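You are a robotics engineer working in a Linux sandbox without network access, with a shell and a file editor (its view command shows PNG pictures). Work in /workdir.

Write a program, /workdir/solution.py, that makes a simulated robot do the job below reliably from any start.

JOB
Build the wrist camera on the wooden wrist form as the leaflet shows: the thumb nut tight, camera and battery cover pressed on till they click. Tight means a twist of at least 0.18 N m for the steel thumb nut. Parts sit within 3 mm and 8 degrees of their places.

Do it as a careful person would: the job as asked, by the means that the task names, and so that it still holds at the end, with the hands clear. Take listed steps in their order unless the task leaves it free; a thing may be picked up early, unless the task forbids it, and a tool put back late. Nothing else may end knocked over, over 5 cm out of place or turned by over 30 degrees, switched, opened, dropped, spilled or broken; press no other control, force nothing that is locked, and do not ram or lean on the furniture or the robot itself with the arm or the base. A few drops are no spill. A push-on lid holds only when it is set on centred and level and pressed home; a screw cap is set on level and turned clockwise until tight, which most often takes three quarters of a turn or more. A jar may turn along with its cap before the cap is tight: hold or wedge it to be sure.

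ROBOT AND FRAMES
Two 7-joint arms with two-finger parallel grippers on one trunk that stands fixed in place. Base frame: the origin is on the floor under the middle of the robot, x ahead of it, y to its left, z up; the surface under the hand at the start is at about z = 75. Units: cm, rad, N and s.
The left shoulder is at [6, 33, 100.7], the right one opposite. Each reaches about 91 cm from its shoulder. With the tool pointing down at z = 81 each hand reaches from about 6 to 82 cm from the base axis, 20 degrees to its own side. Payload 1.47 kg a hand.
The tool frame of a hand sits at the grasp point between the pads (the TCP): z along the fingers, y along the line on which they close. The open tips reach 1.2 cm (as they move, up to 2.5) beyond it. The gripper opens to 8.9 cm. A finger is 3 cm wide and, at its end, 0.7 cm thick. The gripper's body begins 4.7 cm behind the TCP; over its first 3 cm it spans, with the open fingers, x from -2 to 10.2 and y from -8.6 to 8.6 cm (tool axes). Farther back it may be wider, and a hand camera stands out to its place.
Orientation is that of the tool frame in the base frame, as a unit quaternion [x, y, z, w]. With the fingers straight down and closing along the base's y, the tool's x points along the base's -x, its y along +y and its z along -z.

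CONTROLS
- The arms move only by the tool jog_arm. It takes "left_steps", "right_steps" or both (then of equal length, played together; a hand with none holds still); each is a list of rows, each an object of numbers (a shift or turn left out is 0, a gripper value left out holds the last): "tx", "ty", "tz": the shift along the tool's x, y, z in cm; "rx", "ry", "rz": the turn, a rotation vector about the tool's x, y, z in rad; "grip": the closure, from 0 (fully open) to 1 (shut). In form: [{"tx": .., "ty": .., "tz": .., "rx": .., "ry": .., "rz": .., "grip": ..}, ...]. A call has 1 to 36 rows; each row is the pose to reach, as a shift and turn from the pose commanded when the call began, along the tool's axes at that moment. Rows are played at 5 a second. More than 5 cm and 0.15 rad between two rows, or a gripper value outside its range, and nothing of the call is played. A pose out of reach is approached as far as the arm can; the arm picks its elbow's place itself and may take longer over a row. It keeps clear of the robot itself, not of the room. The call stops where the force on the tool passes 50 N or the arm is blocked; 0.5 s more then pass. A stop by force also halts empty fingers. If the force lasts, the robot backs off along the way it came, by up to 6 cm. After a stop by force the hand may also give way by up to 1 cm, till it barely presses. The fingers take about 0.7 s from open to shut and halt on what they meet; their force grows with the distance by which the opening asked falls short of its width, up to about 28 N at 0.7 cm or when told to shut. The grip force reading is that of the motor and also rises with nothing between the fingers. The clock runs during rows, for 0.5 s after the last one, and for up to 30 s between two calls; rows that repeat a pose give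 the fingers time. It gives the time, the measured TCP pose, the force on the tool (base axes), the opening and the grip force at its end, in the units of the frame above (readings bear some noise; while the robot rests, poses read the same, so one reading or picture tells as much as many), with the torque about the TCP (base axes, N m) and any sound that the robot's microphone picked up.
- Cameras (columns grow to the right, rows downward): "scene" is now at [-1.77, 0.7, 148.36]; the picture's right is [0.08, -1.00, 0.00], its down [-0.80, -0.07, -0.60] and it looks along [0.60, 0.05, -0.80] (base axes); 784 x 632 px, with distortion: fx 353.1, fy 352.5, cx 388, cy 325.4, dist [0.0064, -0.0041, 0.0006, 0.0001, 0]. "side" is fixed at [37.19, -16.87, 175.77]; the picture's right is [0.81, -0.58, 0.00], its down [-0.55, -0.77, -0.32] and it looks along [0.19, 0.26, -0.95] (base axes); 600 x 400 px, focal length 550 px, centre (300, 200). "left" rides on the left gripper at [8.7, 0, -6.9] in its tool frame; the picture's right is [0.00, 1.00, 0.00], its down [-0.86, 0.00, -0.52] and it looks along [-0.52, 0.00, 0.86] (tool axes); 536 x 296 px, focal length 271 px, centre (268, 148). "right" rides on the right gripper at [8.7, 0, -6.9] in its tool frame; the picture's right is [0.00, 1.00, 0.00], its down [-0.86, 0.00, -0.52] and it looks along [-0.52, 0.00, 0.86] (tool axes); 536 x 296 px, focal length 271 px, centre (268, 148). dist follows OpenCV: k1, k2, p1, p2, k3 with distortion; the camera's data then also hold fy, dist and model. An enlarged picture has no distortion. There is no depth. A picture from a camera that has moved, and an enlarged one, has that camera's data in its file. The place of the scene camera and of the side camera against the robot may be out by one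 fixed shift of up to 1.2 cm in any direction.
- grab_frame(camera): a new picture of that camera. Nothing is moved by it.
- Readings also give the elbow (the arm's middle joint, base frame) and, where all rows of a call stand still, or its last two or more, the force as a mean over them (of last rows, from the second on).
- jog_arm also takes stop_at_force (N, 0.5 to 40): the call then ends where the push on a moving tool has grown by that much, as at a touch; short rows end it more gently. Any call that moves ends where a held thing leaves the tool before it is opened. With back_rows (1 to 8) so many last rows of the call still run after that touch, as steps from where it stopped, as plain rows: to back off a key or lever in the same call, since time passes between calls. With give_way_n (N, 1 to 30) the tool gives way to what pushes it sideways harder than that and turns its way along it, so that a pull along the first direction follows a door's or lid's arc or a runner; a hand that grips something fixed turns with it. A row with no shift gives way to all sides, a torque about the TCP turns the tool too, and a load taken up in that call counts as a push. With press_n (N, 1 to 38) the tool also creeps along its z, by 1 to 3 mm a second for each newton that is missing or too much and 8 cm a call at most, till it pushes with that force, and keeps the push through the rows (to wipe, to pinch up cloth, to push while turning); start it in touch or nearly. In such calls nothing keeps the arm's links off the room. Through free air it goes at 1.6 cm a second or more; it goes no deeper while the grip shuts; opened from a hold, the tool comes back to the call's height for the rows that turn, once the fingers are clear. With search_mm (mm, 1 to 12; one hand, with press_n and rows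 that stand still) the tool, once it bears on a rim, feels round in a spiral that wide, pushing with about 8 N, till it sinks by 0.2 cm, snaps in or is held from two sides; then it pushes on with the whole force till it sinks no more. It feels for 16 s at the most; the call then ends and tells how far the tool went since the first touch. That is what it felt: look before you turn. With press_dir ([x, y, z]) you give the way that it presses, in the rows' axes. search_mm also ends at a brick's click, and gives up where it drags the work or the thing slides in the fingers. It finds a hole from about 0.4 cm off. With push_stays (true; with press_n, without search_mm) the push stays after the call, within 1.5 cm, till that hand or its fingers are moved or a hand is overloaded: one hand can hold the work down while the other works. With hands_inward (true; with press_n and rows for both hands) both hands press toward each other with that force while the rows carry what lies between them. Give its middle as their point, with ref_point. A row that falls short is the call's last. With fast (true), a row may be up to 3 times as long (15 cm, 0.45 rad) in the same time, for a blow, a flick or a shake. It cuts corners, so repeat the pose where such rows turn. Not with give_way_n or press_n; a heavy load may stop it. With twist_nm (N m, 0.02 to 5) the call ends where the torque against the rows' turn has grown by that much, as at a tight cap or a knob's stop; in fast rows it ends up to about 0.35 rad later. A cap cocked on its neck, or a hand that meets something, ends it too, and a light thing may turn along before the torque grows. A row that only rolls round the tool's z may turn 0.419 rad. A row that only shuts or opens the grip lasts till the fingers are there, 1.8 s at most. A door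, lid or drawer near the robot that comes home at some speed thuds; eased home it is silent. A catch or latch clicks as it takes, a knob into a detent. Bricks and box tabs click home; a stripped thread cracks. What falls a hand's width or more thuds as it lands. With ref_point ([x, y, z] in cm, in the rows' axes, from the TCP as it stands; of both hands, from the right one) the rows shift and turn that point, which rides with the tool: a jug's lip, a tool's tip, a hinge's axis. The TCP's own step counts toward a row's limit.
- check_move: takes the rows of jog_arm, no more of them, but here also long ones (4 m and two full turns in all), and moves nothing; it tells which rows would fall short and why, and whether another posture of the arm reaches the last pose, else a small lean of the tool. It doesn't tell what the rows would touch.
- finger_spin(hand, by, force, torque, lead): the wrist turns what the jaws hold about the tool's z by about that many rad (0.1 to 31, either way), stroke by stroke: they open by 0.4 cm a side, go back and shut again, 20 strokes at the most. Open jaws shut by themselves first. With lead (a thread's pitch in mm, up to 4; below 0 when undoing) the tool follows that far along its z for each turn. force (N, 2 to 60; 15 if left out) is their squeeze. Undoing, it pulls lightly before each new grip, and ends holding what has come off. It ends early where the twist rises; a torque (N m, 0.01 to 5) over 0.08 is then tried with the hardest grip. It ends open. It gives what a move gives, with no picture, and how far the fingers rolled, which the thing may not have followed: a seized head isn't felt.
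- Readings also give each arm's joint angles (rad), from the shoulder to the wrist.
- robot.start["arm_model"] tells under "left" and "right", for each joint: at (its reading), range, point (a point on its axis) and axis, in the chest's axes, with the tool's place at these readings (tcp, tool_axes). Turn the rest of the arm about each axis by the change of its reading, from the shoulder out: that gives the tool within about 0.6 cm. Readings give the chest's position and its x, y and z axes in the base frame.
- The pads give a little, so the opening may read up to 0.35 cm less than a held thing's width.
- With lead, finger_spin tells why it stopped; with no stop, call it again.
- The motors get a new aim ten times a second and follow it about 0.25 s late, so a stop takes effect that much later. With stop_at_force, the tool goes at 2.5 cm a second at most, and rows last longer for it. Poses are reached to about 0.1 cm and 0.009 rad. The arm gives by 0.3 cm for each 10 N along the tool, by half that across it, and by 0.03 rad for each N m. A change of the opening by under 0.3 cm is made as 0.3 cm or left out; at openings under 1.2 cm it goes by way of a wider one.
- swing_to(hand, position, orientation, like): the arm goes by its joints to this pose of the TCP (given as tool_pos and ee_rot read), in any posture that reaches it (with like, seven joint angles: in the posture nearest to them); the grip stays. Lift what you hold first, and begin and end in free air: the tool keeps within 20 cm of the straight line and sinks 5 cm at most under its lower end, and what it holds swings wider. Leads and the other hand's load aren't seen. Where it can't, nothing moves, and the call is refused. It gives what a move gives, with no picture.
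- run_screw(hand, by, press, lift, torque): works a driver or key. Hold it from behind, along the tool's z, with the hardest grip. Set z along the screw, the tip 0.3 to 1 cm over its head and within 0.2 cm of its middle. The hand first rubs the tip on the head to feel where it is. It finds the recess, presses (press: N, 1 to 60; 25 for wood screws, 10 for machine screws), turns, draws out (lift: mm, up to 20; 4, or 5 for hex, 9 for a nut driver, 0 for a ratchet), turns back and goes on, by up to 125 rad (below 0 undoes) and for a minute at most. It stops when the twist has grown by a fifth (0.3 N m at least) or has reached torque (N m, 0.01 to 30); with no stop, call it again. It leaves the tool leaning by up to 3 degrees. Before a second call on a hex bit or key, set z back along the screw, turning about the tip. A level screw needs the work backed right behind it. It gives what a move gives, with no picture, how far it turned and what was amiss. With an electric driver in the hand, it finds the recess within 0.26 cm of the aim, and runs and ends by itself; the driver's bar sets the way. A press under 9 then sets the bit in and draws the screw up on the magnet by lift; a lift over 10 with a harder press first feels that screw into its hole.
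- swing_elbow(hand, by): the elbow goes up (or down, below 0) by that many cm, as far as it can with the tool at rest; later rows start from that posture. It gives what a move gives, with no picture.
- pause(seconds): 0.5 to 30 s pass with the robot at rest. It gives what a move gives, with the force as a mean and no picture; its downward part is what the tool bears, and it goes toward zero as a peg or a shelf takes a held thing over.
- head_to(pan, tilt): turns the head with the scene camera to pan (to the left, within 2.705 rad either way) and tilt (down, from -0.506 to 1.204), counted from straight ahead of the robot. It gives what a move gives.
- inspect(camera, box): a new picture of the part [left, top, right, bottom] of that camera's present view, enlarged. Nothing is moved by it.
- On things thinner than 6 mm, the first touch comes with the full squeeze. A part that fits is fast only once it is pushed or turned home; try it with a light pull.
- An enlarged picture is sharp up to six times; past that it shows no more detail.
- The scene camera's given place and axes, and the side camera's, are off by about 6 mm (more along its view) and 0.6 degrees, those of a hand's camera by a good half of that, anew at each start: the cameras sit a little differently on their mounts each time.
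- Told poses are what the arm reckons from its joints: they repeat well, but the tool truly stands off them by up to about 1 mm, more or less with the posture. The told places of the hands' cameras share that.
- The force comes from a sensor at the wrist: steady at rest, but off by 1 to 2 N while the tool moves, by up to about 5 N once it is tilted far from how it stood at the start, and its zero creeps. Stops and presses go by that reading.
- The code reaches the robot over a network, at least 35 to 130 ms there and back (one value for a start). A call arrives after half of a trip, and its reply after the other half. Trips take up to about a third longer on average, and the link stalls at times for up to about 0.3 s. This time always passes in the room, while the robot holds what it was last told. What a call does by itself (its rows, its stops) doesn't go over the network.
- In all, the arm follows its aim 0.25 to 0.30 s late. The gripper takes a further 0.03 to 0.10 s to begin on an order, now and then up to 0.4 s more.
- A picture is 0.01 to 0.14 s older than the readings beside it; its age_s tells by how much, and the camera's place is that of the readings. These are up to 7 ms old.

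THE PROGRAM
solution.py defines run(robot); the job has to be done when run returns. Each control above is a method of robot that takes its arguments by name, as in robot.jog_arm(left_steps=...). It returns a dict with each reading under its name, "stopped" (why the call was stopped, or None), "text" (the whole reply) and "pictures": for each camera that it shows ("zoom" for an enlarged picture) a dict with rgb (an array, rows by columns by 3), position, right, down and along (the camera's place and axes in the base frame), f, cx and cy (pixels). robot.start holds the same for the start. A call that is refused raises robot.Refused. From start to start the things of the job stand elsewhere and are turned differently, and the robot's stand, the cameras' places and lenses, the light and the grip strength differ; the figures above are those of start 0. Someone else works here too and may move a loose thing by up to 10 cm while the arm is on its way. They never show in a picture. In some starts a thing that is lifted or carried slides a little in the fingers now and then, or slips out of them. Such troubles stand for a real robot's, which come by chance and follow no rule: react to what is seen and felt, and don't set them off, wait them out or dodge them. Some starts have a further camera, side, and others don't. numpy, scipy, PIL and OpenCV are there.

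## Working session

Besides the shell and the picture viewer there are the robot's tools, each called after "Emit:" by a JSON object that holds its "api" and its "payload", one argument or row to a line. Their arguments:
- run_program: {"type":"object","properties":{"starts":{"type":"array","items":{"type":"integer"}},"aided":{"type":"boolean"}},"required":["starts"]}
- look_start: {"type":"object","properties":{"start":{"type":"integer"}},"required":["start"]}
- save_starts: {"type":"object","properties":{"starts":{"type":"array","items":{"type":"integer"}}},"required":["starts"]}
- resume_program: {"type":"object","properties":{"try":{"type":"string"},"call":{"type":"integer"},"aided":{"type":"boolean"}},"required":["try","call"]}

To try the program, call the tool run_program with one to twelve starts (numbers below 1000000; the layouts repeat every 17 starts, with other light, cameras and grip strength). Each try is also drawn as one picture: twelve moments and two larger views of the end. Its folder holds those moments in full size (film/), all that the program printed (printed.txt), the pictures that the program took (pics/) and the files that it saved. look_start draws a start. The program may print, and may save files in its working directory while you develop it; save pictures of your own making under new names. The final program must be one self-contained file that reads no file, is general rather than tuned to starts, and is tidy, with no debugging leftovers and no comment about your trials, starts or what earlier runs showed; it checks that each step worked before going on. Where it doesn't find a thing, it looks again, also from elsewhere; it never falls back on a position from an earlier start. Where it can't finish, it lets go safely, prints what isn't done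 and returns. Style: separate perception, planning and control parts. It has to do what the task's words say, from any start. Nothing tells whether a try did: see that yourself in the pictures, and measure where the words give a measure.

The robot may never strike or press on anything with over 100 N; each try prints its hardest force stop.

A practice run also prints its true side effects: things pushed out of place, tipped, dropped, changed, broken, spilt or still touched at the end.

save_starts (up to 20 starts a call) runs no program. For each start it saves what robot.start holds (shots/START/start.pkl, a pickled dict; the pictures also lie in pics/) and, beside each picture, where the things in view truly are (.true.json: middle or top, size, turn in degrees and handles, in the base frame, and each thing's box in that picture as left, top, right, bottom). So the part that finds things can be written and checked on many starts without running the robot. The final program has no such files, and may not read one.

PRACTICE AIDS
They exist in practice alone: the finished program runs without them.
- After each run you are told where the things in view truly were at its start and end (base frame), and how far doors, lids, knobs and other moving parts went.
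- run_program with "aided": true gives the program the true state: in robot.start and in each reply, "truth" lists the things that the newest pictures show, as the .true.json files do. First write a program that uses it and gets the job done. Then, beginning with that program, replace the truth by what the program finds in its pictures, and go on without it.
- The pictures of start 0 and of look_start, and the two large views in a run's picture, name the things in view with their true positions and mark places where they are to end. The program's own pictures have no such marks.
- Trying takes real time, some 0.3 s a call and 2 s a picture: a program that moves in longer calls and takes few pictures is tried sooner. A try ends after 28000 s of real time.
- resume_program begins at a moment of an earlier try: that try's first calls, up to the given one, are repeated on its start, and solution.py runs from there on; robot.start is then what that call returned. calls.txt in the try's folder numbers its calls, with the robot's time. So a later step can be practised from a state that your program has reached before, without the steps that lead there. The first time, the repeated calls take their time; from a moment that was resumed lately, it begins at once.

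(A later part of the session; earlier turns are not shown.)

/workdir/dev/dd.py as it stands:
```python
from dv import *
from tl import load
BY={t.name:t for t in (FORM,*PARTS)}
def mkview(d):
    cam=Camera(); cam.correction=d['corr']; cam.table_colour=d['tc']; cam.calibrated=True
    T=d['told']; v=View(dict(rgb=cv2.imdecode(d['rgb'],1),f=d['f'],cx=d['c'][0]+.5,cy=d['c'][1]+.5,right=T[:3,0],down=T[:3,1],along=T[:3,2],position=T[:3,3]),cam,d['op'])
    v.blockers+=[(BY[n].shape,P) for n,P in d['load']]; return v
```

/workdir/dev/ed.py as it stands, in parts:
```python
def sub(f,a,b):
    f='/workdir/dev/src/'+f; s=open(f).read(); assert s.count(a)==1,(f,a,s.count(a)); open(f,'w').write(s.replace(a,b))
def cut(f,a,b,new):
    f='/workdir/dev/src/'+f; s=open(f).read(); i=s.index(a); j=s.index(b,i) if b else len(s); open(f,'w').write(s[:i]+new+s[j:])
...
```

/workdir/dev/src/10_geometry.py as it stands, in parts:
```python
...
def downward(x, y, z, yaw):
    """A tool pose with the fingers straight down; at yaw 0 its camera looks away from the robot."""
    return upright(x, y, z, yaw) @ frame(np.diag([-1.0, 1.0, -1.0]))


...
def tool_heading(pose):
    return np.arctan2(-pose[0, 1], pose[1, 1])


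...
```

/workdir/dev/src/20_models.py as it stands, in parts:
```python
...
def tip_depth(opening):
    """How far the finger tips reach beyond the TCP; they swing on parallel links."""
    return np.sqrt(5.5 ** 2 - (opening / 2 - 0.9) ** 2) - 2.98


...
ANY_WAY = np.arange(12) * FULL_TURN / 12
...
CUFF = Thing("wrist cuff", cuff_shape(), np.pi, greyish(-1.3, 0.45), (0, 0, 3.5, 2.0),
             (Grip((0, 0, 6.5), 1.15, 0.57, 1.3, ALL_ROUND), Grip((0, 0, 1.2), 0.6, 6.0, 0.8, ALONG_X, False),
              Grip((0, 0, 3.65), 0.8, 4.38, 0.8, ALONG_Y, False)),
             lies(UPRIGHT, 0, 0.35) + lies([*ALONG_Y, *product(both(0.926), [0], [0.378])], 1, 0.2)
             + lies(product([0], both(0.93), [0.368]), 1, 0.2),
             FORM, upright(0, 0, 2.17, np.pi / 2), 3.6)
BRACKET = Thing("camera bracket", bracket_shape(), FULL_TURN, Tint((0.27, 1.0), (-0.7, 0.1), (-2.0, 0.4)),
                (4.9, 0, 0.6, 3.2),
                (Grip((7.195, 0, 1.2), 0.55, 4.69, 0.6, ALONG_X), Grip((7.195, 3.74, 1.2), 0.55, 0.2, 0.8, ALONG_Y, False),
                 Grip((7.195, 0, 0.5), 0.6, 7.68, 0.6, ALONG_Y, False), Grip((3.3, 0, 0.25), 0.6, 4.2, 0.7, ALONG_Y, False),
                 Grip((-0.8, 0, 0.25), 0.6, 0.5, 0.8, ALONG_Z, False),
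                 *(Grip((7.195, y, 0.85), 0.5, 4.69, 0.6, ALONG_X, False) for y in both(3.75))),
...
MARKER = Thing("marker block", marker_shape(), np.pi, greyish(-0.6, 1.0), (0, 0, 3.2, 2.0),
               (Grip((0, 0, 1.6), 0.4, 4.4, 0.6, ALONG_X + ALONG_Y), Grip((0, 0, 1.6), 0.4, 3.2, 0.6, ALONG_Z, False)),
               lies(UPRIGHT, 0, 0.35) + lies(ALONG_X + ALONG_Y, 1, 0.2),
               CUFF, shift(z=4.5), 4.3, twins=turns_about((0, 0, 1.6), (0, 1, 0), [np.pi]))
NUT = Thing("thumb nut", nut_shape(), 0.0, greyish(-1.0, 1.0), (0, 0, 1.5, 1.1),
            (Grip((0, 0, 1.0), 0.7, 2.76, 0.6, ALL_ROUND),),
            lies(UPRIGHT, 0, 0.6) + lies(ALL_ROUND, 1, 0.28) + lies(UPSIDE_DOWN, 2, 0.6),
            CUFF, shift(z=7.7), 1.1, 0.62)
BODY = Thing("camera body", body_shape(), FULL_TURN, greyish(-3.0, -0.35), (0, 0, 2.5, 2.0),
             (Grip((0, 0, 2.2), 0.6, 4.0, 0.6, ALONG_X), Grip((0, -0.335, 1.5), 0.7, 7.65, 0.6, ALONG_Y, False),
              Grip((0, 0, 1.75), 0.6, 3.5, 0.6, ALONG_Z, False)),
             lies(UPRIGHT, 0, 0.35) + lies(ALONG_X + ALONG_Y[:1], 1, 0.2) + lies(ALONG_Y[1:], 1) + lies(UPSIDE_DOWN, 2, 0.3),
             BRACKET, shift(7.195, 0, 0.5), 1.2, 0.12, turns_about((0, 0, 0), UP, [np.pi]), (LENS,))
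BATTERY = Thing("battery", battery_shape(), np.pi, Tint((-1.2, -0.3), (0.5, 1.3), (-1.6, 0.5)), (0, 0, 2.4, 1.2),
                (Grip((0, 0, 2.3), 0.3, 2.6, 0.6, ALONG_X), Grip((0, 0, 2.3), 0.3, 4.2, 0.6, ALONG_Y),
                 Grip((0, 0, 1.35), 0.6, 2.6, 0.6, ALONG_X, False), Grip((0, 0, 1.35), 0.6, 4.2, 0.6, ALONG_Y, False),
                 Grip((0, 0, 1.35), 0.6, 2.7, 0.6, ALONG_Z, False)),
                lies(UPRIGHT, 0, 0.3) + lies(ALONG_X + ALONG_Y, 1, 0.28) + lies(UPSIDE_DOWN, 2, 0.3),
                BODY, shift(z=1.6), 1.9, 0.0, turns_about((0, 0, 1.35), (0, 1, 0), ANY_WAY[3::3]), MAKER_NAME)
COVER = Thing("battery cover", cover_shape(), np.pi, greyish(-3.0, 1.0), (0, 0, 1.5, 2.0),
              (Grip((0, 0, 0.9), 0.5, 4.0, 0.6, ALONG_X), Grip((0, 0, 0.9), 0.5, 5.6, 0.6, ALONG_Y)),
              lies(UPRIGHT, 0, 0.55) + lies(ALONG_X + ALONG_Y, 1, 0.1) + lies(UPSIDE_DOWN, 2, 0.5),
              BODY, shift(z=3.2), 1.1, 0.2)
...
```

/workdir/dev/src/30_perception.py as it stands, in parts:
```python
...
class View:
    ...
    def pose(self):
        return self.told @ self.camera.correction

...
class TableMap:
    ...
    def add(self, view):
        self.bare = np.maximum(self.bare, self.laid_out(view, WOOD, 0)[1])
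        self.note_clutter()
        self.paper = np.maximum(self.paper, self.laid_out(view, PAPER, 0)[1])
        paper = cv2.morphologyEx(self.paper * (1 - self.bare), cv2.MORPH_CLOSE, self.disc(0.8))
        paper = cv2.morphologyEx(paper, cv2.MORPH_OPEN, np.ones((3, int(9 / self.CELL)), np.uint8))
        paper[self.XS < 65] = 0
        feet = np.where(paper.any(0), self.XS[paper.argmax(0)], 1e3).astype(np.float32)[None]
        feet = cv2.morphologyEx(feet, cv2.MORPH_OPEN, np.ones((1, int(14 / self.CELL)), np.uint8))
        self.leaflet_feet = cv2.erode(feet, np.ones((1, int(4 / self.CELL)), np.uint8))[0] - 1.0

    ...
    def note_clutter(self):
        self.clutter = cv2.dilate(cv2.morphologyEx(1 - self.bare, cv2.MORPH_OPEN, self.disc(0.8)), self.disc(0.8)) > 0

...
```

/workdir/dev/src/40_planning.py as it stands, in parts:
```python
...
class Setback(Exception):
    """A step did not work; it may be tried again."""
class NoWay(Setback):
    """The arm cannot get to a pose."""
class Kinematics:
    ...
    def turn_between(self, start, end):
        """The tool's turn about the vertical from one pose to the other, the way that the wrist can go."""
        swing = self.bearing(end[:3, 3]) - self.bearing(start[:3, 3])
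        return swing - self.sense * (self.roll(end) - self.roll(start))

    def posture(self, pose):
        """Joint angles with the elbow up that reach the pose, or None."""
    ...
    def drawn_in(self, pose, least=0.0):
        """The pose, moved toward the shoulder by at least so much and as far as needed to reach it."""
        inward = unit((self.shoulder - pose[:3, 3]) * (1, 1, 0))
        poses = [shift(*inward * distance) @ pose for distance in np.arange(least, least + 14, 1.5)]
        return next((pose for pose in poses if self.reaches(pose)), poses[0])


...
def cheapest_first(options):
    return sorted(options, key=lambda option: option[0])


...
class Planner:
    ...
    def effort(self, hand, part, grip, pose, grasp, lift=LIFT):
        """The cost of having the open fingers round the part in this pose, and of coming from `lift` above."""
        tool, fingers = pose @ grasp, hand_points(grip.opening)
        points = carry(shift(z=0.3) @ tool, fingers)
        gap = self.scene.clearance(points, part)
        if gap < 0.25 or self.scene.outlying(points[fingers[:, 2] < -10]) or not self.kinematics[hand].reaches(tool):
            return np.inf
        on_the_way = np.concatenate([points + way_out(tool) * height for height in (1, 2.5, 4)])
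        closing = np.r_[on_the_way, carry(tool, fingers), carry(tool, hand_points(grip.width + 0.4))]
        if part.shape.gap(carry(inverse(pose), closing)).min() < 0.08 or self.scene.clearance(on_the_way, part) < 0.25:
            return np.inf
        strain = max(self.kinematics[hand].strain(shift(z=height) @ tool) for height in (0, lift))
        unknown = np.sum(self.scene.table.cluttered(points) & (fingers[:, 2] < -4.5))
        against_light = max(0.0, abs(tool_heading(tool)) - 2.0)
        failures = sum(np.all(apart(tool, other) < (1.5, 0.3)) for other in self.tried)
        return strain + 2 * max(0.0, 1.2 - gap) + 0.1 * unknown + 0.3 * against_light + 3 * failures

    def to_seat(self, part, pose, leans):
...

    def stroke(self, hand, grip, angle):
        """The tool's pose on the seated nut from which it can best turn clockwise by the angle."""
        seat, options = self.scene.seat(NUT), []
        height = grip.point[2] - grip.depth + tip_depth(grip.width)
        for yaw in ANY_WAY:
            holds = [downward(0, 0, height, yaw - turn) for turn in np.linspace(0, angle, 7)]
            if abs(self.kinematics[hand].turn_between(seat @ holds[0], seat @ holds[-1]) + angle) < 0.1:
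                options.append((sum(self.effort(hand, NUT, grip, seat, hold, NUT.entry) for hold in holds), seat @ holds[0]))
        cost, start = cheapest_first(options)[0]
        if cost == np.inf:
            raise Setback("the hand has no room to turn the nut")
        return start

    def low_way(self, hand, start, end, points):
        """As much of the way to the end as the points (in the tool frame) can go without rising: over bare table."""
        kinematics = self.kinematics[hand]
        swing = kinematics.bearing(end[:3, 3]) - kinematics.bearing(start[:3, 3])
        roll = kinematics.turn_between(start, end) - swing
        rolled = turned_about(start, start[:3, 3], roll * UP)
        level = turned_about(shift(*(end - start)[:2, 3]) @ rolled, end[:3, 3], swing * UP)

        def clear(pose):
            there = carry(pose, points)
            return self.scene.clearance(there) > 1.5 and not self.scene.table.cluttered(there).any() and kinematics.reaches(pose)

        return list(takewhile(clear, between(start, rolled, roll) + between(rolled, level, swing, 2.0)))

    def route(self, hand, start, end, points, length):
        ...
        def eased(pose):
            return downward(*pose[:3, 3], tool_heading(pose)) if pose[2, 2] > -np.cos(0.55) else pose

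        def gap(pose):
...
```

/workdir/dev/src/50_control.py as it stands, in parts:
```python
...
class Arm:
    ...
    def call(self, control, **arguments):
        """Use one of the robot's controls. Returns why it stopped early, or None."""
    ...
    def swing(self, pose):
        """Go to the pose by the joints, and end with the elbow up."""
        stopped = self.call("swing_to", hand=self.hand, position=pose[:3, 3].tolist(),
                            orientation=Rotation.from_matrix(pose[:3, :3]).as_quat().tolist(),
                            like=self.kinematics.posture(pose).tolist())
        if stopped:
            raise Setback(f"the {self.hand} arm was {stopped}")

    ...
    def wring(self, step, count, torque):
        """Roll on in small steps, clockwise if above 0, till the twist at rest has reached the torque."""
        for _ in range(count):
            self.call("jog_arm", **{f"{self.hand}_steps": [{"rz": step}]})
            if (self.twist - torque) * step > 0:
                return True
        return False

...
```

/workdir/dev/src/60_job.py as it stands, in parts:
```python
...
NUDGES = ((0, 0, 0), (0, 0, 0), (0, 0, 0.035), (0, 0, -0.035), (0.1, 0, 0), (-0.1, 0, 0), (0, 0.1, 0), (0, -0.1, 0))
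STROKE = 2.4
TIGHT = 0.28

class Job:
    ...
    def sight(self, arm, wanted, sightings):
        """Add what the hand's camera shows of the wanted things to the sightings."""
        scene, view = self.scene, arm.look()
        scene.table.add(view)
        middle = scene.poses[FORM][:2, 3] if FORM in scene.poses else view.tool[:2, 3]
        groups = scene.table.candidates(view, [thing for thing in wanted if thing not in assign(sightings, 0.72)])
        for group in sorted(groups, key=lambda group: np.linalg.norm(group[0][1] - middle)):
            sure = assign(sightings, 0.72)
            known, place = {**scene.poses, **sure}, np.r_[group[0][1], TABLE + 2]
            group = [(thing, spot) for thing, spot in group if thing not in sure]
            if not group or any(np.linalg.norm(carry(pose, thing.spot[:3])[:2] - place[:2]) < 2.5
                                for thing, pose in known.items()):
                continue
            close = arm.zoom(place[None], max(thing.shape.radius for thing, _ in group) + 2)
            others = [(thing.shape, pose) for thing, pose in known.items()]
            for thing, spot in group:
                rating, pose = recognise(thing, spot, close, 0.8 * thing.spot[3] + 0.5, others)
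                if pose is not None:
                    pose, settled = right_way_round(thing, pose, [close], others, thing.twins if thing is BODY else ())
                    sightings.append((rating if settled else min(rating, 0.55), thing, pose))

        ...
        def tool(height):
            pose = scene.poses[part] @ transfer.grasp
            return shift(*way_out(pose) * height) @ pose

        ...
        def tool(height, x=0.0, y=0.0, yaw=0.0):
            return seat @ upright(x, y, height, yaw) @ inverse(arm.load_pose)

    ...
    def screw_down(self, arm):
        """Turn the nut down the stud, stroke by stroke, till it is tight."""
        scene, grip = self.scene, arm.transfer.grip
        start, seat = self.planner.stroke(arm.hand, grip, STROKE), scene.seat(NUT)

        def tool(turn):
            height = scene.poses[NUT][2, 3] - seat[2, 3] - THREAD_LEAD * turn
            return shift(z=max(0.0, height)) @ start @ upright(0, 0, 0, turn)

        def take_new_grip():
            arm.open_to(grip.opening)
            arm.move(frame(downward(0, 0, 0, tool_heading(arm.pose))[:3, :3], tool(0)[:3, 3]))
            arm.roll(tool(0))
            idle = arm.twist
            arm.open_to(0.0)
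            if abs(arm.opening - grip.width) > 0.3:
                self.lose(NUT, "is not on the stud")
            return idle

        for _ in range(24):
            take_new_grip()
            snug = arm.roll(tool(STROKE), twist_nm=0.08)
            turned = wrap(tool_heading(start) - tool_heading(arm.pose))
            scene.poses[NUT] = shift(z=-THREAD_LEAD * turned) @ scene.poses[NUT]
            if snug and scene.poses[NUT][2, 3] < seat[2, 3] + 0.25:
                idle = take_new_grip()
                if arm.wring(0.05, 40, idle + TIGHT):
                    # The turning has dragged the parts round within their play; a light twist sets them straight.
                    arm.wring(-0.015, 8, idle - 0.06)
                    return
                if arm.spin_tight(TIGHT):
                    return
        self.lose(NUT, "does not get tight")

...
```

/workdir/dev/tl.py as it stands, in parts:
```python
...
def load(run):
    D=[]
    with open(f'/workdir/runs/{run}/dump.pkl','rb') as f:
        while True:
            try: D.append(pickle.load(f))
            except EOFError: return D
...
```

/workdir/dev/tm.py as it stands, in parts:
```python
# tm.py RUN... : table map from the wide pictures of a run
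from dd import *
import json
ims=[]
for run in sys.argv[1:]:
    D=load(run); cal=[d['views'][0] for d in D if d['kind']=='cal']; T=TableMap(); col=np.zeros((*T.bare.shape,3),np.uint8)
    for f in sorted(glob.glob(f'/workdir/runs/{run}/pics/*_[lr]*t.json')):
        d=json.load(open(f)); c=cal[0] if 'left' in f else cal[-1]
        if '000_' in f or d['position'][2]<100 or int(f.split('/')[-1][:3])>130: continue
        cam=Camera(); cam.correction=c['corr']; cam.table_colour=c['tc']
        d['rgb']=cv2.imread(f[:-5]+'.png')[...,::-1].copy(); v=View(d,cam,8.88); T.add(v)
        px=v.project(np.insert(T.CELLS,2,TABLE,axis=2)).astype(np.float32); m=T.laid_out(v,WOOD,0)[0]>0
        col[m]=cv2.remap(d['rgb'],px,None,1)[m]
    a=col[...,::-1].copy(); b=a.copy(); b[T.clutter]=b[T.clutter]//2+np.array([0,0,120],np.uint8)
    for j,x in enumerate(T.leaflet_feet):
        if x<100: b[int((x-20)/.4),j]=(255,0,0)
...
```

```bash
cd /workdir/dev; cat ed.py; cp -r src src_v26; sed -n 1,516p src/30_perception.py
```

```text
def sub(f,a,b):
    f='/workdir/dev/src/'+f; s=open(f).read(); assert s.count(a)==1,(f,a,s.count(a)); open(f,'w').write(s.replace(a,b))
def cut(f,a,b,new):
    f='/workdir/dev/src/'+f; s=open(f).read(); i=s.index(a); j=s.index(b,i) if b else len(s); open(f,'w').write(s[:i]+new+s[j:])
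G,M,P,L,C,J='10_geometry.py','20_models.py','30_perception.py','40_planning.py','50_control.py','60_job.py'
# ======================================================================================
# Perception: pictures in, poses out. Nothing here moves the robot.
# ======================================================================================

def told_camera(picture):
    axes = np.c_[picture["right"], picture["down"], picture["along"]]
    return frame(nearest_rotation(axes), picture["position"])


class Camera:
    """What has been learnt about a hand's camera: how it sits on its mount and how it shows the table."""

    def __init__(self):
        self.correction = np.eye(4)
        self.calibrated = False
        self.table_colour = None

    def learn_table(self, view):
        colours = view.colours[:view.height * 3 // 5].reshape(-1, 3)
        self.table_colour = np.median(colours[(colours[:, 1] < -0.12) & (colours[:, 0] < 0.3)], axis=0)


class View:
    """One picture of a hand's camera, with the pose of the tool and the opening of the fingers."""

    def __init__(self, picture, camera, opening):
        self.rgb, self.camera = picture["rgb"], camera
        self.height, self.width = self.rgb.shape[:2]
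        self.focal = picture["f"]
        self.centre = np.array([picture["cx"], picture["cy"]]) - 0.5
        self.told = told_camera(picture)
        self.tool = self.told @ inverse(CAMERA_MOUNT)
        self.blockers = [(fingers_shape(round(opening, 1)), self.tool)]

    @property
    def pose(self):
        return self.told @ self.camera.correction

    def project(self, points):
        local = carry(inverse(self.pose), points)
        return self.centre + self.focal * local[..., :2] / local[..., 2:].clip(1e-3)

    def scale(self, point):
        """Pixels per cm at the point."""
        return self.focal / max(1.0, carry(inverse(self.pose), point)[2])

    def shows(self, points, others=()):
        """Which points are in the picture and not behind the fingers or the other (shape, pose) pairs."""
        pixels = self.project(points)
        shown = ((pixels > 3) & (pixels < (self.width - 4, self.height - 4))).all(1)
        eye = self.pose[:3, 3]
        for group, margin in ((self.blockers, 0.12), (others, -0.02)):
            for shape, pose in group:
                back = inverse(pose)
                local, local_eye = carry(back, points), carry(back, eye)
                near = np.linalg.norm(np.cross(unit(local_eye - local), shape.middle - local), axis=1) < shape.radius + 0.2
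                near &= shown
                shown[near] = ~shape.hides(local[near], local_eye, margin)
        return shown

    @cached_property
    def logs(self):
        """The picture on a log scale, so that dark edges count too: lightly and more strongly smoothed."""
        logs = np.log(self.rgb.astype(np.float32) + 25)
        return [cv2.GaussianBlur(logs, (0, 0), blur) for blur in (0.7, 1.4)]

    @cached_property
    def colours(self):
        red, green, blue = cv2.split(np.log(cv2.GaussianBlur(self.rgb.astype(np.float32), (0, 0), 0.9) + 8))
        return np.dstack([red - green, blue - green, green])

    def tinted(self, tint):
        low, high = np.array([tint.red, tint.blue, tint.light]).T + self.camera.table_colour
        return ((self.colours > low) & (self.colours < high)).all(2)

    @cached_property
    def ridges(self):
        """Thin edges: their strength from 0 to 1 and the direction across them, in eighths of a half turn."""
        across = cv2.Sobel(self.logs[0], cv2.CV_32F, 1, 0) / 8
        down = cv2.Sobel(self.logs[0], cv2.CV_32F, 0, 1) / 8
        xx, yy, xy = (across * across).sum(2), (down * down).sum(2), (across * down).sum(2)
        angle = 0.5 * np.arctan2(2 * xy, xx - yy)
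        power = xx + yy
        columns, rows = np.meshgrid(np.arange(self.width, dtype=np.float32), np.arange(self.height, dtype=np.float32))
        for side in (-1, 1):
            beside = cv2.remap(xx + yy, columns + side * np.cos(angle), rows + side * np.sin(angle), cv2.INTER_LINEAR)
            power = np.where(power >= beside, power, 0)
        return power / (power + 0.06 ** 2), angle * 8 / np.pi

    def edge_maps(self, slack):
        """For each of eight directions, how near a pixel is to an edge that runs that way."""
        strength, direction = self.ridges
        maps = []
        for index in range(8):
            edges = ((strength > 0.4) & (np.abs(wrap(direction - index, 8)) < 0.95)).astype(np.uint8)
            distance = cv2.distanceTransform(1 - edges, cv2.DIST_L2, 3)
            maps.append(np.exp(-0.5 * (distance.clip(0, 10 * slack) / slack) ** 2))
        return np.array(maps)


def visible_edges(view, shape, pose, others=()):
    """The shape's edge points that the view shows: places, pixels, directions in the picture and weights."""
    points, tangents = carry(pose, shape.points), shape.tangents @ pose[:3, :3].T
    points = points + shape.flanks[:, None] * unit(np.cross(tangents, points - view.pose[:3, 3]))
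    shown = view.shows(points, [(shape, pose), *others])
    points, tangents, weights = points[shown], tangents[shown], shape.weights[shown]
    pixels = view.project(points)
    runs = (view.project(points + 0.01 * tangents) - pixels) / 0.01
    lengths = np.linalg.norm(runs, axis=1) / view.scale(carry(pose, shape.middle))
    return points, pixels, unit(runs), weights * lengths.clip(0, 1)


@dataclass
class Matches:
    """Model points, each with the plane through the camera and the picture's edge next to it."""
    points: np.ndarray
    normals: np.ndarray
    misses: np.ndarray
    weights: np.ndarray
    strengths: np.ndarray

    def trust(self, reach):
        return self.weights * self.strengths / (1 + (self.misses / (0.35 * reach)) ** 2) / 0.12 ** 2

    def slopes(self, origin):
        """How the misses change as the points shift and turn about the origin."""
        return np.c_[self.normals, np.cross(self.points - origin, self.normals)]


def match_edges(view, shape, pose, reach, others=()):
    """Look for the picture's edges within `reach` cm across the shape's edges."""
    points, pixels, along, weights = visible_edges(view, shape, pose, others)
    if not len(points):
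        return Matches(points, points, weights, weights, weights)
    across = along[:, ::-1] * (-1, 1)
    scale = view.scale(carry(pose, shape.middle))
    span = max(2.5, reach * scale)
    step = max(0.5, span / 20)
    offsets = np.arange(-int(span / step) - 2, int(span / step) + 3) * step
    spread = np.linspace(-1, 1, 5) * max(1.5, 0.07 * scale)
    grid = (pixels[:, None, None] + offsets[:, None, None] * across[:, None, None]
            + spread[:, None] * along[:, None, None]).astype(np.float32)
    profiles = cv2.remap(view.logs[int(step > 0.9)], grid.reshape(len(points), -1, 2), None, cv2.INTER_LINEAR,
                         borderMode=cv2.BORDER_REPLICATE).reshape(len(points), len(offsets), -1, 3).mean(2)
    slope = np.linalg.norm(profiles[:, 2:] - profiles[:, :-2], axis=2) / (2 * step)
    before, middle, after = slope[:, :-2], slope[:, 1:-1], slope[:, 2:]
    peaks = np.where((middle >= before) & (middle > after), middle, 0)
    strengths = peaks ** 2 / (peaks ** 2 + 0.04 ** 2)
    offsets = offsets[2:-2]
    column = (strengths * peaks ** 0.25 * np.exp(-2 * (offsets / span) ** 2)).argmax(1)
    best = np.arange(len(points)), column
    curvature = np.minimum(before[best] - 2 * middle[best] + after[best], -1e-9)
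    found = offsets[column] + step * np.clip(0.5 * (before[best] - after[best]) / curvature, -0.5, 0.5)
    edge = pixels + found[:, None] * across - view.centre
    normals = unit(np.c_[across, -(across * edge).sum(1) / view.focal]) @ view.pose[:3, :3].T
    misses = ((points - view.pose[:3, 3]) * normals).sum(1)
    return Matches(points, normals, misses, weights, strengths[best])


@dataclass
class Fit:
    """`support` is the share of the shape's visible edges that the pictures bear out; `seen` is their amount."""
    pose: np.ndarray
    support: float
    seen: float


BY_CHANCE = 0.35
CONVINCING = 0.5
FIXED = 1e-5
ON_TABLE = (2.0, 2.0, 0.01, FIXED, FIXED, 1.0)
ROUGHLY_ON_TABLE = (2.0, 2.0, 0.5, 0.01, 0.01, 1.0)
ANYHOW = (0.5, 0.5, 0.5, 0.1, 0.1, 0.2)
NEARLY_AS_IT_LIES = (0.5, 0.5, 0.01, FIXED, FIXED, 0.2)
NEARLY_SO = (0.2, 0.2, 0.02, 0.005, 0.005, 0.05)
WITHIN_SCATTER = (0.08, 0.08, 0.08, 0.005, 0.005, 0.01)
FREE = (1.0, 1.0, 1.0, 0.3, 0.3, 0.3)
COARSE_TO_FINE = (0.5, 0.35, 0.25, 0.18, 0.12, 0.1, 0.1)
FINE = (0.2, 0.15, 0.1, 0.1)


def fit_pose(shape, guess, views, others=(), leeway=ON_TABLE, reaches=COARSE_TO_FINE, axes=np.eye(3)):
    """Move the shape till its edges lie on those of the pictures. `leeway` is how far the guess may be
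    off in shifts along and turns about the axes."""
    axes = np.kron(np.eye(2), axes)
    pose, moved, prior = guess, np.zeros(6), axes @ np.diag(np.array(leeway) ** -2.0) @ axes.T
    for reach in reaches:
        origin = carry(pose, shape.middle)
        normal, pull = prior.copy(), prior @ moved
        for view in views:
            matches = match_edges(view, shape, pose, reach, others)
            slopes = matches.slopes(origin)
            weighted = slopes.T * matches.trust(reach)
            normal += weighted @ slopes
            pull += weighted @ matches.misses
        step = -np.linalg.solve(normal, pull)
        moved += step
        pose = shift(*step[:3]) @ turned_about(pose, origin, step[3:])
    return Fit(pose, *edge_support(shape, pose, views, others))


def fit_assembly(poses, views, others):
    """Refit the form and the parts on it: first as one piece, then each part in its own level plane."""
    whole, back = Shape(), inverse(poses[FORM])
    for thing, pose in poses.items():
        whole.include(thing.shape, back @ pose)
    fit = fit_pose(whole.finish(), poses[FORM], views, others, (0.2, 0.2, 0.08, FIXED, FIXED, 0.01), (0.3, *FINE))
    poses = {thing: fit.pose @ back @ pose for thing, pose in poses.items()}
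    fits = {FORM: fit}
    for part in list(poses)[1:]:
        around = [(thing.shape, pose) for thing, pose in poses.items() if thing is not part]
        fits[part] = fit_pose(part.shape, poses[part], views, [*around, *others],
                              (0.05, 0.05, FIXED, FIXED, FIXED, 0.02), FINE)
    return fits


def fit_held(shape, guess, view):
    """The pose of a thing between the pads. It may have slid down since the guess. One picture hardly tells a
    slide across from that, so such a slide or a turn is believed only where it fits much better."""
    closing, middle = view.tool[:3, 1], carry(guess, shape.middle)
    axes = nearest_rotation(np.c_[np.cross(closing, -UP), closing, -UP])

    def best(starts, leeway_across):
        poses = [shift(*axes @ (across, 0, down)) @ turned_about(guess, middle, closing * turn)
                 for across, down, turn in starts]
        leeway = (leeway_across, 0.03, 0.3, 0.005, 0.005, 0.02)
        fits = [fit_pose(shape, pose, [view], (), leeway, (0.3, 0.2, 0.12, 0.1), axes) for pose in poses]
        return max(fits, key=lambda fit: fit.support)

    sunk = best([(0, down, 0) for down in (0, 0.3, 0.6, 0.9, -0.3)], 0.003)
    if sunk.support > 0.75:
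        return sunk
    askew = best(product((0, -0.4, 0.4), (0, 0.35, 0.7), (0, -0.08, 0.08, -0.2, 0.2)), 0.3)
    return askew if askew.support > sunk.support + 0.2 else sunk


def edge_support(shape, pose, views, others, tolerance=0.05):
    borne = seen = 0.0
    for view in views:
        slack = max(tolerance, 0.6 / view.scale(pose[:3, 3]))
        matches = match_edges(view, shape, pose, 2 * slack, others)
        borne += np.sum(matches.weights * matches.strengths * np.exp(-0.5 * (matches.misses / slack) ** 2))
        seen += matches.weights.sum()
    return borne / max(seen, 1e-6), seen / shape.weights.sum()


def slid_scores(shape, poses, shifts, view, others, slack):
    """For each pose, how much of the shape's edges lies near those of the view after each of the shifts,
    and how much of them shows."""
    centre = carry(poses[0], shape.middle)
    slides = np.round(view.project(centre + shifts) - view.project(centre)).astype(int)
    border = np.abs(slides).max()
    maps = view.edge_maps(max(1.2, slack * view.scale(centre)))
    maps = np.pad(maps, ((0, 0), (border, border), (border, border)), constant_values=BY_CHANCE)
    slides = slides @ (1, maps.shape[2])
    scores, amounts = [], []
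    for pose in poses:
        _, pixels, along, weights = visible_edges(view, shape, pose, others)
        direction = np.round(np.arctan2(along[:, 0], -along[:, 1]) * 8 / np.pi).astype(int) % 8
        columns, rows = np.round(pixels).astype(int).T + border
        scores.append(maps.take(np.ravel_multi_index((direction, rows, columns), maps.shape) + slides[:, None]) @ weights)
        amounts.append(weights.sum())
    return np.array(scores), np.array(amounts)[:, None]


def sweep(thing, view, place, radius, others=(), keep=3):
    """The best few upright poses that put the thing's spot within the radius of the place."""
    step = max(0.25, radius / 7)
    steps = np.arange(-radius, radius + 0.01, step)
    shifts = lattice(steps, steps, [0])
    count = max(1, int(thing.period * min(thing.shape.radius, 6.0) / 0.55))
    poses = [upright(*place[:2], TABLE, yaw) @ shift(-thing.spot[0], -thing.spot[1])
             for yaw in np.arange(count) * thing.period / count]
    scores, amounts = slid_scores(thing.shape, poses, shifts, view, others, 0.8 * step)
    chosen = []
    for index in np.argsort(-(scores / np.maximum(amounts, 1)).max(1)):
        distinct = all(abs(wrap(heading(poses[index]) - heading(other), thing.period)) > 0.4 for other in chosen)
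        if len(chosen) < keep and distinct and amounts[index] > 0.12 * thing.shape.weights.sum():
            chosen.append(shift(*shifts[scores[index].argmax()]) @ poses[index])
    return chosen


def silhouette(view, shape, pose):
    mask = np.zeros((view.height, view.width), np.uint8)
    for solid in shape.solids:
        pixels = view.project(carry(pose, solid)).clip(-5000, 5000)
        cv2.fillConvexPoly(mask, cv2.convexHull(np.round(pixels * 8).astype(np.int32)), 1, shift=3)
    return mask


def colour_support(thing, pose, view):
    """How well the thing's outline is filled with its tint and surrounded by something else."""
    mask = silhouette(view, thing.shape, pose)
    free = np.all([silhouette(view, *blocker) == 0 for blocker in view.blockers], axis=0)
    distance = cv2.distanceTransform(1 - mask, cv2.DIST_L2, 3) / view.scale(pose[:3, 3])
    tinted = view.tinted(thing.tint)
    inside, outside = tinted[(mask > 0) & free], tinted[(distance > 0.3) & (distance < 0.9) & free]
    return inside.sum() / max(1, len(inside)) - outside.sum() / max(1, len(outside))


def recognise(thing, place, view, radius, others=()):
    """The best upright fit of the thing near the place, after how convincing it is from 0 to 1.
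    Until its camera is calibrated, a view may show the table nearer or farther than it is."""
    depths, leeway = ((0,), ON_TABLE) if view.camera.calibrated else ((0, -0.8, 0.8, -1.6, 1.6), ROUGHLY_ON_TABLE)
    rated = [(0.0, None)]
    for guess, depth in product(sweep(thing, view, place, radius, others), depths):
        guess = shift(*depth * unit(guess[:3, 3] - view.pose[:3, 3])) @ guess
        fit = fit_pose(thing.shape, guess, [view], others, leeway, (0.6, 0.4, 0.25, 0.15, 0.1))
        colour = colour_support(thing, fit.pose, view)
        rated.append((fit.support * np.clip(colour / 0.5, 0, 1) * min(1.0, fit.seen / 0.3), fit.pose))
    return max(rated, key=lambda entry: entry[0])


MOUNT_LEEWAY = np.array([0.5, 0.5, 0.7, 0.008, 0.008, 0.008])


def reconcile(thing, pose, views):
    """The correction of the camera's seat that makes its views agree on a thing on the table, and that thing's pose."""
    sightings = [(view, *recognise(thing, carry(pose, thing.spot[:3]), view, 2.5)) for view in views]
    sightings = [(view.told, carry(inverse(view.pose) @ seen, thing.shape.corners[::4])) for view, rating, seen in sightings
                 if rating > CONVINCING and abs(wrap(heading(seen) - heading(pose))) < 0.3]

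    def misses(values):
        corners = carry(upright(*values[6:8], TABLE, values[8]), thing.shape.corners[::4])
        gaps = [carry(told @ twist(values[:6]), seen) - corners for told, seen in sightings]
        return np.r_[np.ravel(gaps), 0.3 * values[:6] / MOUNT_LEEWAY]

    values = least_squares(misses, np.r_[np.zeros(6), pose[:2, 3], heading(pose)], loss="soft_l1", f_scale=0.2).x
    return twist(values[:6]), upright(*values[6:8], TABLE, values[8])


def calibrate(camera, thing, pose, views):
    """Find the camera's true seat on its mount together with the pose of a thing seen from all sides."""
    camera.correction, pose = reconcile(thing, pose, views)
    prior = np.diag(np.r_[2.0, 2.0, 0.1, 1e-4, 1e-4, 1.0, MOUNT_LEEWAY] ** -2.0)
    moved = np.r_[np.zeros(6), untwist(camera.correction)]
    for reach in (0.4, 0.3, 0.2, 0.15, 0.12, 0.12, 0.12):
        origin = pose[:3, 3]
        normal, pull = prior.copy(), prior @ moved
        for view in views:
            matches = match_edges(view, thing.shape, pose, reach)
            of_camera = -matches.slopes(view.pose[:3, 3]) @ np.kron(np.eye(2), view.pose[:3, :3])
            slopes = np.c_[matches.slopes(origin), of_camera]
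            weighted = slopes.T * matches.trust(reach)
            normal += weighted @ slopes
            pull += weighted @ matches.misses
        step = -np.linalg.solve(normal, pull)
        moved += step
        pose = shift(*step[:3]) @ turned_about(pose, origin, step[3:6])
        camera.correction = camera.correction @ twist(step[6:])
    return Fit(pose, *edge_support(thing.shape, pose, views, ()))


def mark_evidence(part, pose, views, others):
    """Above 0 where the views show the part's marks, below 0 where they show plain faces instead."""
    evidence = 0.0
    for view, mark in product(views, part.marks):
        facing = unit(carry(inverse(pose), view.pose[:3, 3]) - mark.points.mean(0)) @ mark.normal
        points = carry(pose, mark.points)
        columns, rows = view.project(points[view.shows(points, others)]).round().astype(int).T
        if facing > 0.05 and len(rows) > 0.6 * len(points):
            dark, bright = np.percentile(view.colours[rows, columns, 2], (25, 95))
            evidence += facing * min(bright - dark - mark.contrast, mark.contrast)
    return evidence


def right_way_round(part, pose, views, others, twins):
    """The pose, or the twin that the part's marks speak for, and whether they settle it.
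    Where they do not, the one that is most nearly upright."""
    poses = [pose, *(pose @ twin for twin in twins)]
    evidence = np.array([mark_evidence(part, pose, views, others) for pose in poses])
    likely = [pose for pose, value in zip(poses, evidence) if value > evidence.max() - 0.03]
    return min(likely, key=lambda pose: round(tilt(pose), 2)), len(likely) == 1


def telling_pixels(view, part, known):
    """Where the part's tint can only be the part's own: not on the fingers, nor on known things of a like tint."""
    telling = np.ones((view.height, view.width), np.uint8)
    for thing, pose in sorted(known.items(), key=lambda entry: entry[1][2, 3]):
        telling[silhouette(view, thing.shape, pose) > 0] = thing.tint.red != part.tint.red
    return cv2.erode(telling * (1 - silhouette(view, *view.blockers[0])), np.ones((5, 5), np.uint8))


class TintGauge:
    """Tells how well a part's silhouette is filled with its tint in a view, for many shifts at once."""
    PIXELS_PER_CM = 3.0

    def __init__(self, part, view, known, place, shifts):
        self.shape, self.view, self.place = part.shape, view, place
        self.shrink = self.PIXELS_PER_CM / view.scale(place)
        self.half = int(1.3 * part.shape.radius * self.PIXELS_PER_CM) + 2
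        slides = np.round(self.pixels(place + shifts)).astype(int)
        reach = np.abs(slides).max()
        self.columns, self.rows = (slides + reach).T
        telling = telling_pixels(view, part, known)
        may_hide = np.any([silhouette(view, thing.shape, pose) for thing, pose in known.items()], axis=0)
        evidence = telling * np.where(view.tinted(part.tint), 1.0, np.where(may_hide, -0.3, -1.0)).astype(np.float32)
        corner = self.half + reach - self.shrink * view.project(place)
        self.evidence = cv2.warpAffine(cv2.GaussianBlur(evidence, (0, 0), 0.5 / self.shrink),
                                       np.c_[self.shrink * np.eye(2), corner], (2 * (self.half + reach) + 1,) * 2)

    def pixels(self, points):
        return self.shrink * (self.view.project(points) - self.view.project(self.place))

    def scores(self, pose):
        """The pose has the part's middle at the place."""
        mask = np.zeros((2 * self.half + 1,) * 2, np.float32)
        corners = np.round(8 * (self.pixels(carry(pose, self.shape.corners)) + self.half)).astype(np.int32)
        for solid in np.split(corners, np.cumsum([len(solid) for solid in self.shape.solids])[:-1]):
            cv2.fillConvexPoly(mask, cv2.convexHull(solid), 1.0, shift=3)
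        return cv2.matchTemplate(self.evidence, mask, cv2.TM_CCORR)[self.rows, self.columns]


def all_turns(part, yaw_step, spacing=np.pi / 6):
    """Turns of the part about its middle that cover every way in which it may have fallen."""
    for polar in np.arange(0, np.pi + 0.01, spacing):
        count = max(1, round(part.period * np.sin(polar) / spacing))
        for azimuth, yaw in product(np.arange(count) * part.period / count, np.arange(0, FULL_TURN, yaw_step)):
            yield upright(0, 0, 0, yaw) @ leaning(polar) @ upright(0, 0, 0, azimuth) @ shift(*-part.shape.middle)


def filling_poses(part, place, views, known, keep=12):
    """Rough poses near the place in which the part covers most of what shows its tint."""
    steps = np.arange(-1, 1, 0.4 / (0.8 * part.shape.radius + 1)) * (0.8 * part.shape.radius + 1)
    shifts = lattice(steps, steps, steps[(steps + place[2] > TABLE) & (np.abs(steps) < 4.5)])
    gauges = [TintGauge(part, view, known, place, shifts) for view in views]

    def rated(pose):
        scores = sum(gauge.scores(pose) for gauge in gauges)
        return scores.max(), pose, shifts[scores.argmax()]

    def best_first(poses):
        return sorted(map(rated, poses), key=lambda entry: -entry[0])

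    chosen = []
    for _, pose, _ in best_first(shift(*place) @ turn for turn in all_turns(part, np.pi / 6)):
        if len(chosen) < keep and all(apart(part.like(pose, other), other)[1] > 0.7 for other in chosen):
            chosen.append(pose)
    for pose in chosen:
        for step in (0.25, 0.25, 0.12, 0.12, 0.06):
            _, pose, offset = best_first(turned_about(pose, place, step * axis) for axis in (0 * UP, *np.eye(3), *-np.eye(3)))[0]
        yield shift(*offset) @ pose


def pin_down(part, place, views, known):
    """The best fit of the part near the place, however it may lie, on the table or on the known things."""
    shape, others = part.shape, [(thing.shape, pose) for thing, pose in known.items()]
    reach, yaw_step = 0.4 * shape.radius + 1.0, 0.75 / min(shape.radius, 4.0)
    steps = np.linspace(-reach, reach, 11)

    def merit(fit):
        points = carry(fit.pose, shape.sparse.points)
        gap = min([points[:, 2].min() - TABLE] + [other.gap(carry(inverse(pose), points)).min() for other, pose in others])
        return (fit.support - BY_CHANCE) * fit.seen / (1 + (max(0.0, abs(gap) - 0.2) / 0.3) ** 2)

    def refined(poses, leeway, reaches=(0.7, 0.5, 0.35, 0.25, 0.15, 0.1)):
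        return sorted((fit_pose(shape, pose, views, others, leeway, reaches) for pose in poses), key=merit, reverse=True)

    def edged(poses, shifts, keep):
        swept = [slid_scores(shape.sparse, poses, shifts, view, others, 0.15 * reach) for view in views]
        scores = sum(score - BY_CHANCE * amount for score, amount in swept)
        return [shift(*shifts[scores[index].argmax()]) @ poses[index] for index in np.argsort(-scores.max(1))[:keep]]

    def jolted(fit):
        jolts = np.r_[np.zeros((1, 6)), np.eye(6), -np.eye(6)] * (0.3, 0.3, 0.3, 0.15, 0.15, 0.15)
        poses = [shift(*jolt[:3]) @ turned_about(fit.pose, carry(fit.pose, shape.middle), jolt[3:]) for jolt in jolts]
        better = refined(poses, FREE, (0.35, 0.25, 0.18, 0.12, 0.1))[0]
        return jolted(better) if merit(better) > merit(fit) + 0.05 else better

    filling = refined(filling_poses(part, place, views, known), FREE)
    place = carry(filling[0].pose, shape.middle) if merit(filling[0]) > 0.1 else place
    resting = [part.grounded(upright(0, 0, 0, yaw) @ turned_down(lie.down), place)
               for lie, yaw in product(part.lies, np.arange(0, FULL_TURN, yaw_step))]
    level = refined(edged(resting, lattice(steps, steps, [0]), 16), ON_TABLE)[0]
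    turns = [shift(*place) @ turn for turn in all_turns(part, yaw_step)]
    edging = refined(edged(turns, lattice(steps, steps, steps), 24), FREE) if shape.radius < 5 else []
    askew = max(map(jolted, [level, *filling[:2], *edging[:2]]), key=merit)
    best = askew if merit(askew) > 1.2 * max(0.0, merit(level)) else level
    singly = [fit_pose(shape, best.pose, [view], others, WITHIN_SCATTER, FINE) for view in views]
    support = sum(fit.support * fit.seen for fit in singly) / max(0.5, sum(fit.seen for fit in singly))
    return Fit(part.settled(right_way_round(part, best.pose, views, others, part.twins)[0]), support, best.seen)


def stray_places(part, views, known, table):
    """Places where the views agree on something of the part's tint and size that the known things
    do not explain, the likeliest first."""
    points = np.r_[lattice(np.arange(21, 100), np.arange(-50, 50), [TABLE + 1.0, TABLE + 2.0]),
                   carry(known[FORM], lattice(np.arange(-9, 10), np.arange(-14, 9), np.arange(3, 14)))]
    gaps = np.min([thing.shape.gap(carry(inverse(pose), points)) for thing, pose in known.items()], axis=0)
    possible = (gaps > 0.4) & ((gaps < 3) | (points[:, 2] < TABLE + 2.5)) & (table.leaflet_gap(points) > -1)
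    points, was_free = points[possible], ((gaps < 3) | ~table.cluttered(points))[possible]
    votes, voters = np.zeros((2, len(points)))
    for view in views:
        telling = telling_pixels(view, part, known)
        sums = cv2.integral(np.dstack([telling, telling * view.tinted(part.tint)]))
        shown = view.shows(points, [(thing.shape, pose) for thing, pose in known.items()])
        say, inner = shares_round(view, sums, points[shown], 0.8 * part.spot[3])
        votes[shown] += say * (inner - shares_round(view, sums, points[shown], part.shape.radius + 1.5)[1])
        voters[shown] += say
    scores = votes / (voters + 0.7) * np.where(was_free, 1.0, 0.75)
    while scores.max() > 0.22:
        place = points[scores.argmax()]
        scores[np.linalg.norm(points - place, axis=1) < part.shape.radius + 1.0] = 0
        yield place


def shares_round(view, sums, points, radius):
    """From the running sums of a mask and of a part of it: the mask's share of the square round each point,
    and the part's share of that."""
    half = radius * view.focal / carry(inverse(view.pose), points)[:, 2:]
    (left, top), (right, bottom) = (np.round(view.project(points) + side * half).astype(int)
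                                    .clip(0, (view.width, view.height)).T for side in (-1, 1))
    whole, part = (sums[bottom, right] - sums[top, right] - sums[bottom, left] + sums[top, left]).T
    return whole / (2 * half[:, 0]) ** 2, part / np.maximum(whole, 1)
```

```bash
cd /workdir/dev; python3 - <<'E'
from ed import *
sub(P,'''        self.note_clutter()
        self.paper = np.maximum''','''        self.note_clutter()

    def note_leaflets(self, view):
        """Only for views from before the building, since the pale parts on the form would pass for paper."""
        self.paper = np.maximum''')
sub(J,'''        scene.table.add(view)
        middle''','''        scene.table.add(view)
        scene.table.note_leaflets(view)
        middle''')
sub(L,'''            return downward(*pose[:3, 3], tool_heading(pose)) if pose[2, 2] > -np.cos(0.55) else pose
''','''            return kinematics.drawn_in(downward(*pose[:3, 3], tool_heading(pose))) if pose[2, 2] > -np.cos(0.55) else pose
''')
sub(L,"+ 3 * failures\n","+ 3 * failures ** 2\n")
cut(L,"    def stroke(self","    def low_way",'''    def stroke(self, hand, grip):
        """The tool's pose on the seated nut from which it can best turn clockwise, and by what angle."""
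        seat, options = self.scene.seat(NUT), [(np.inf, None, None)]
        height = grip.point[2] - grip.depth + tip_depth(grip.width)
        for angle, yaw in product((2.4, 1.6, 1.0), ANY_WAY):
            holds = [downward(0, 0, height, yaw - turn) for turn in np.linspace(0, angle, 7)]
            if abs(self.kinematics[hand].turn_between(seat @ holds[0], seat @ holds[-1]) + angle) < 0.1:
                cost = sum(self.effort(hand, NUT, grip, seat, hold, NUT.entry) for hold in holds)
                options.append((cost + 100 / angle, seat @ holds[0], angle))
        cost, start, angle = cheapest_first(options)[0]
        if cost == np.inf:
            self.tried.append(seat @ downward(0, 0, height, 0))
            raise Setback("the hand has no room to turn the nut")
        return start, angle

''')
sub(L,'''            self.tried.append(seat @ downward(0, 0, height, 0))
''','')
sub(J,"STROKE = 2.4\n","")
sub(J,"start, seat = self.planner.stroke(arm.hand, grip, STROKE), scene.seat(NUT)","(start, stroke), seat = self.planner.stroke(arm.hand, grip), scene.seat(NUT)")
sub(J,"for _ in range(24):","for _ in range(round(58 / stroke)):")
sub(J,"tool(STROKE)","tool(stroke)")
sub(J,"arm.wring(0.05, 40, idle + TIGHT)","arm.wring(0.05, round(stroke / 0.06), idle + TIGHT)")
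sub(C,'''        stopped = self.call("swing_to", hand=self.hand, position=pose[:3, 3].tolist(),
                            orientation=Rotation.from_matrix(pose[:3, :3]).as_quat().tolist(),
                            like=self.kinematics.posture(pose).tolist())
''','''        posture = self.kinematics.posture(pose)
        if posture is None:
            raise NoWay(f"the {self.hand} arm does not reach that far")
        stopped = self.call("swing_to", hand=self.hand, position=pose[:3, 3].tolist(),
                            orientation=Rotation.from_matrix(pose[:3, :3]).as_quat().tolist(), like=posture.tolist())
''')
E
grep -n "TableMap\|\.add(" tm.py; sed -i 's/T.add(v)/T.add(v); T.note_leaflets(v)/' tm.py
cat > all17.py <<'E'
# offline plan of the whole job on all layouts from the true poses
from dd import *
import json
TN={'marker block':MARKER,'camera battery':BATTERY,'battery cover':COVER,'steel thumb nut':NUT,'wrist cuff':CUFF,'camera bracket':BRACKET,'camera body':BODY}
def things(n):
    out={}
    for f in glob.glob(f'/workdir/shots/{n}/pics/*.true.json'):
        d=json.load(open(f))
        for t in d['things']: out[t['name']]=t
    return out
if __name__=='__main__':
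    d=json.load(open('/workdir/shots/7/pics/000_scene.true.json')); print(d.keys()); print([(k,v) for k,v in things(7).items() if k not in TN])
E
python3 all17.py | cut -c1-900; grep -n "calibrate (" /workdir/runs/02[2-6]*/log.txt | awk -F'[/ ]' '{print $4, $0}' | cut -c1-14,60-130 | sort -u -k1,1
```

```text
6:    D=load(run); cal=[d['views'][0] for d in D if d['kind']=='cal']; T=TableMap(); col=np.zeros((*T.bare.shape,3),np.uint8)
11:        d['rgb']=cv2.imread(f[:-5]+'.png')[...,::-1].copy(); v=View(d,cam,8.88); T.add(v)
dict_keys(['time_s', 'things'])
[('charging box lid', {'name': 'charging box lid', 'centre': [72.5, -39.5, 76.7], 'size': [26.2, 11.2, 3.5], 'yaw': 0.0, 'tilt': 0, 'foot_top_z': [75.0, 78.5], 'box': [0, 228, 28, 269]}), ('charging box', {'name': 'charging box', 'centre': [67.0, -62.0, 79.1], 'size': [26.0, 11.0, 8.2], 'yaw': -90.0, 'tilt': 0, 'foot_top_z': [75.0, 83.2]})]
022_start15 /w.5] calibrate (58.33,2.02,74.97 yaw0.1 tilt0.0) sup 0.81 [ 0.405  0.408
022_start16 /w.7] calibrate (63.38,-3.11,74.98 yaw-0.1 tilt0.0) sup 0.75 [ 0.199 -0.0
022_start17 /w.0] calibrate (58.46,2.07,75.01 yaw0.4 tilt0.0) sup 0.77 [ 0.247 -0.48 
022_start18 /w.4] calibrate (58.58,2.05,75.00 yaw-0.1 tilt0.0) sup 0.80 [ 0.069  0.00
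022_start19 /w.2] calibrate (63.55,6.86,74.99 yaw0.3 tilt0.0) sup 0.83 [-0.356  0.092
022_start20 /w.7] calibrate (63.28,-2.94,75.02 yaw0.7 tilt0.0) sup 0.78 [-0.103  0.10
022_start21 /w.6] calibrate (63.30,-7.90,74.98 yaw0.2 tilt0.0) sup 0.77 [-0.319  0.11
022_start22 /w.6] calibrate (63.56,7.05,75.00 yaw-0.0 tilt0.0) sup 0.75 [ 0.076 -0.28
023_start3 /wo] calibrate (63.54,-3.03,74.98 yaw0.2 tilt0.0) sup 0.79 [-0.173  0.208 
023_start6 /wo] calibrate (58.40,-3.06,75.00 yaw0.2 tilt0.0) sup 0.78 [ 0.095  0.063 
023_start8 /wo] calibrate (63.52,12.06,75.01 yaw0.3 tilt0.0) sup 0.74 [-0.251  0.07  
023_start9 /wo] calibrate (58.66,1.88,75.02 yaw-0.8 tilt0.0) sup 0.71 [-0.062 -0.397 
024_start0 /wo] calibrate (58.68,2.03,74.99 yaw-0.2 tilt0.0) sup 0.81 [-0.031  0.33  
024_start1 /wo] calibrate (58.60,2.06,74.99 yaw-0.0 tilt0.0) sup 0.78 [ 0.31   0.209 
024_start2 /wo] calibrate (63.40,6.99,74.99 yaw0.3 tilt0.0) sup 0.80 [ 0.085  0.047 -
024_start4 /wo] calibrate (63.55,-8.05,75.01 yaw0.2 tilt0.0) sup 0.73 [ 0.009 -0.233 
025_start10 /w.7] calibrate (58.57,1.95,74.98 yaw0.2 tilt0.0) sup 0.83 [-0.099  0.138
025_start11 /w.4] calibrate (58.42,1.90,75.01 yaw0.1 tilt0.0) sup 0.80 [-0.166  0.133
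025_start12 /w.5] calibrate (58.45,-3.12,74.99 yaw-0.0 tilt0.0) sup 0.79 [ 0.303  0.1
025_start3 /wo] calibrate (63.54,-3.03,74.99 yaw0.1 tilt0.0) sup 0.79 [-0.129  0.2   
025_start5 /wo] calibrate (63.38,6.97,75.02 yaw-0.1 tilt0.0) sup 0.72 [-0.135  0.189 
025_start7 /wo] calibrate (68.69,2.04,75.02 yaw-0.1 tilt0.0) sup 0.79 [ 0.052 -0.355 
026_start10 /w.0] calibrate (58.56,1.95,74.99 yaw0.3 tilt0.0) sup 0.81 [-0.076  0.136
026_start13 /w.7] calibrate (58.57,12.02,74.99 yaw-0.0 tilt0.0) sup 0.82 [-0.364  0.3
026_start3 /wo] calibrate (63.55,-3.02,74.99 yaw0.2 tilt0.0) sup 0.80 [-0.161  0.155 
026_start7 /wo] calibrate (68.72,2.01,75.02 yaw-0.7 tilt0.0) sup 0.73 [ 0.057 -0.36  
```

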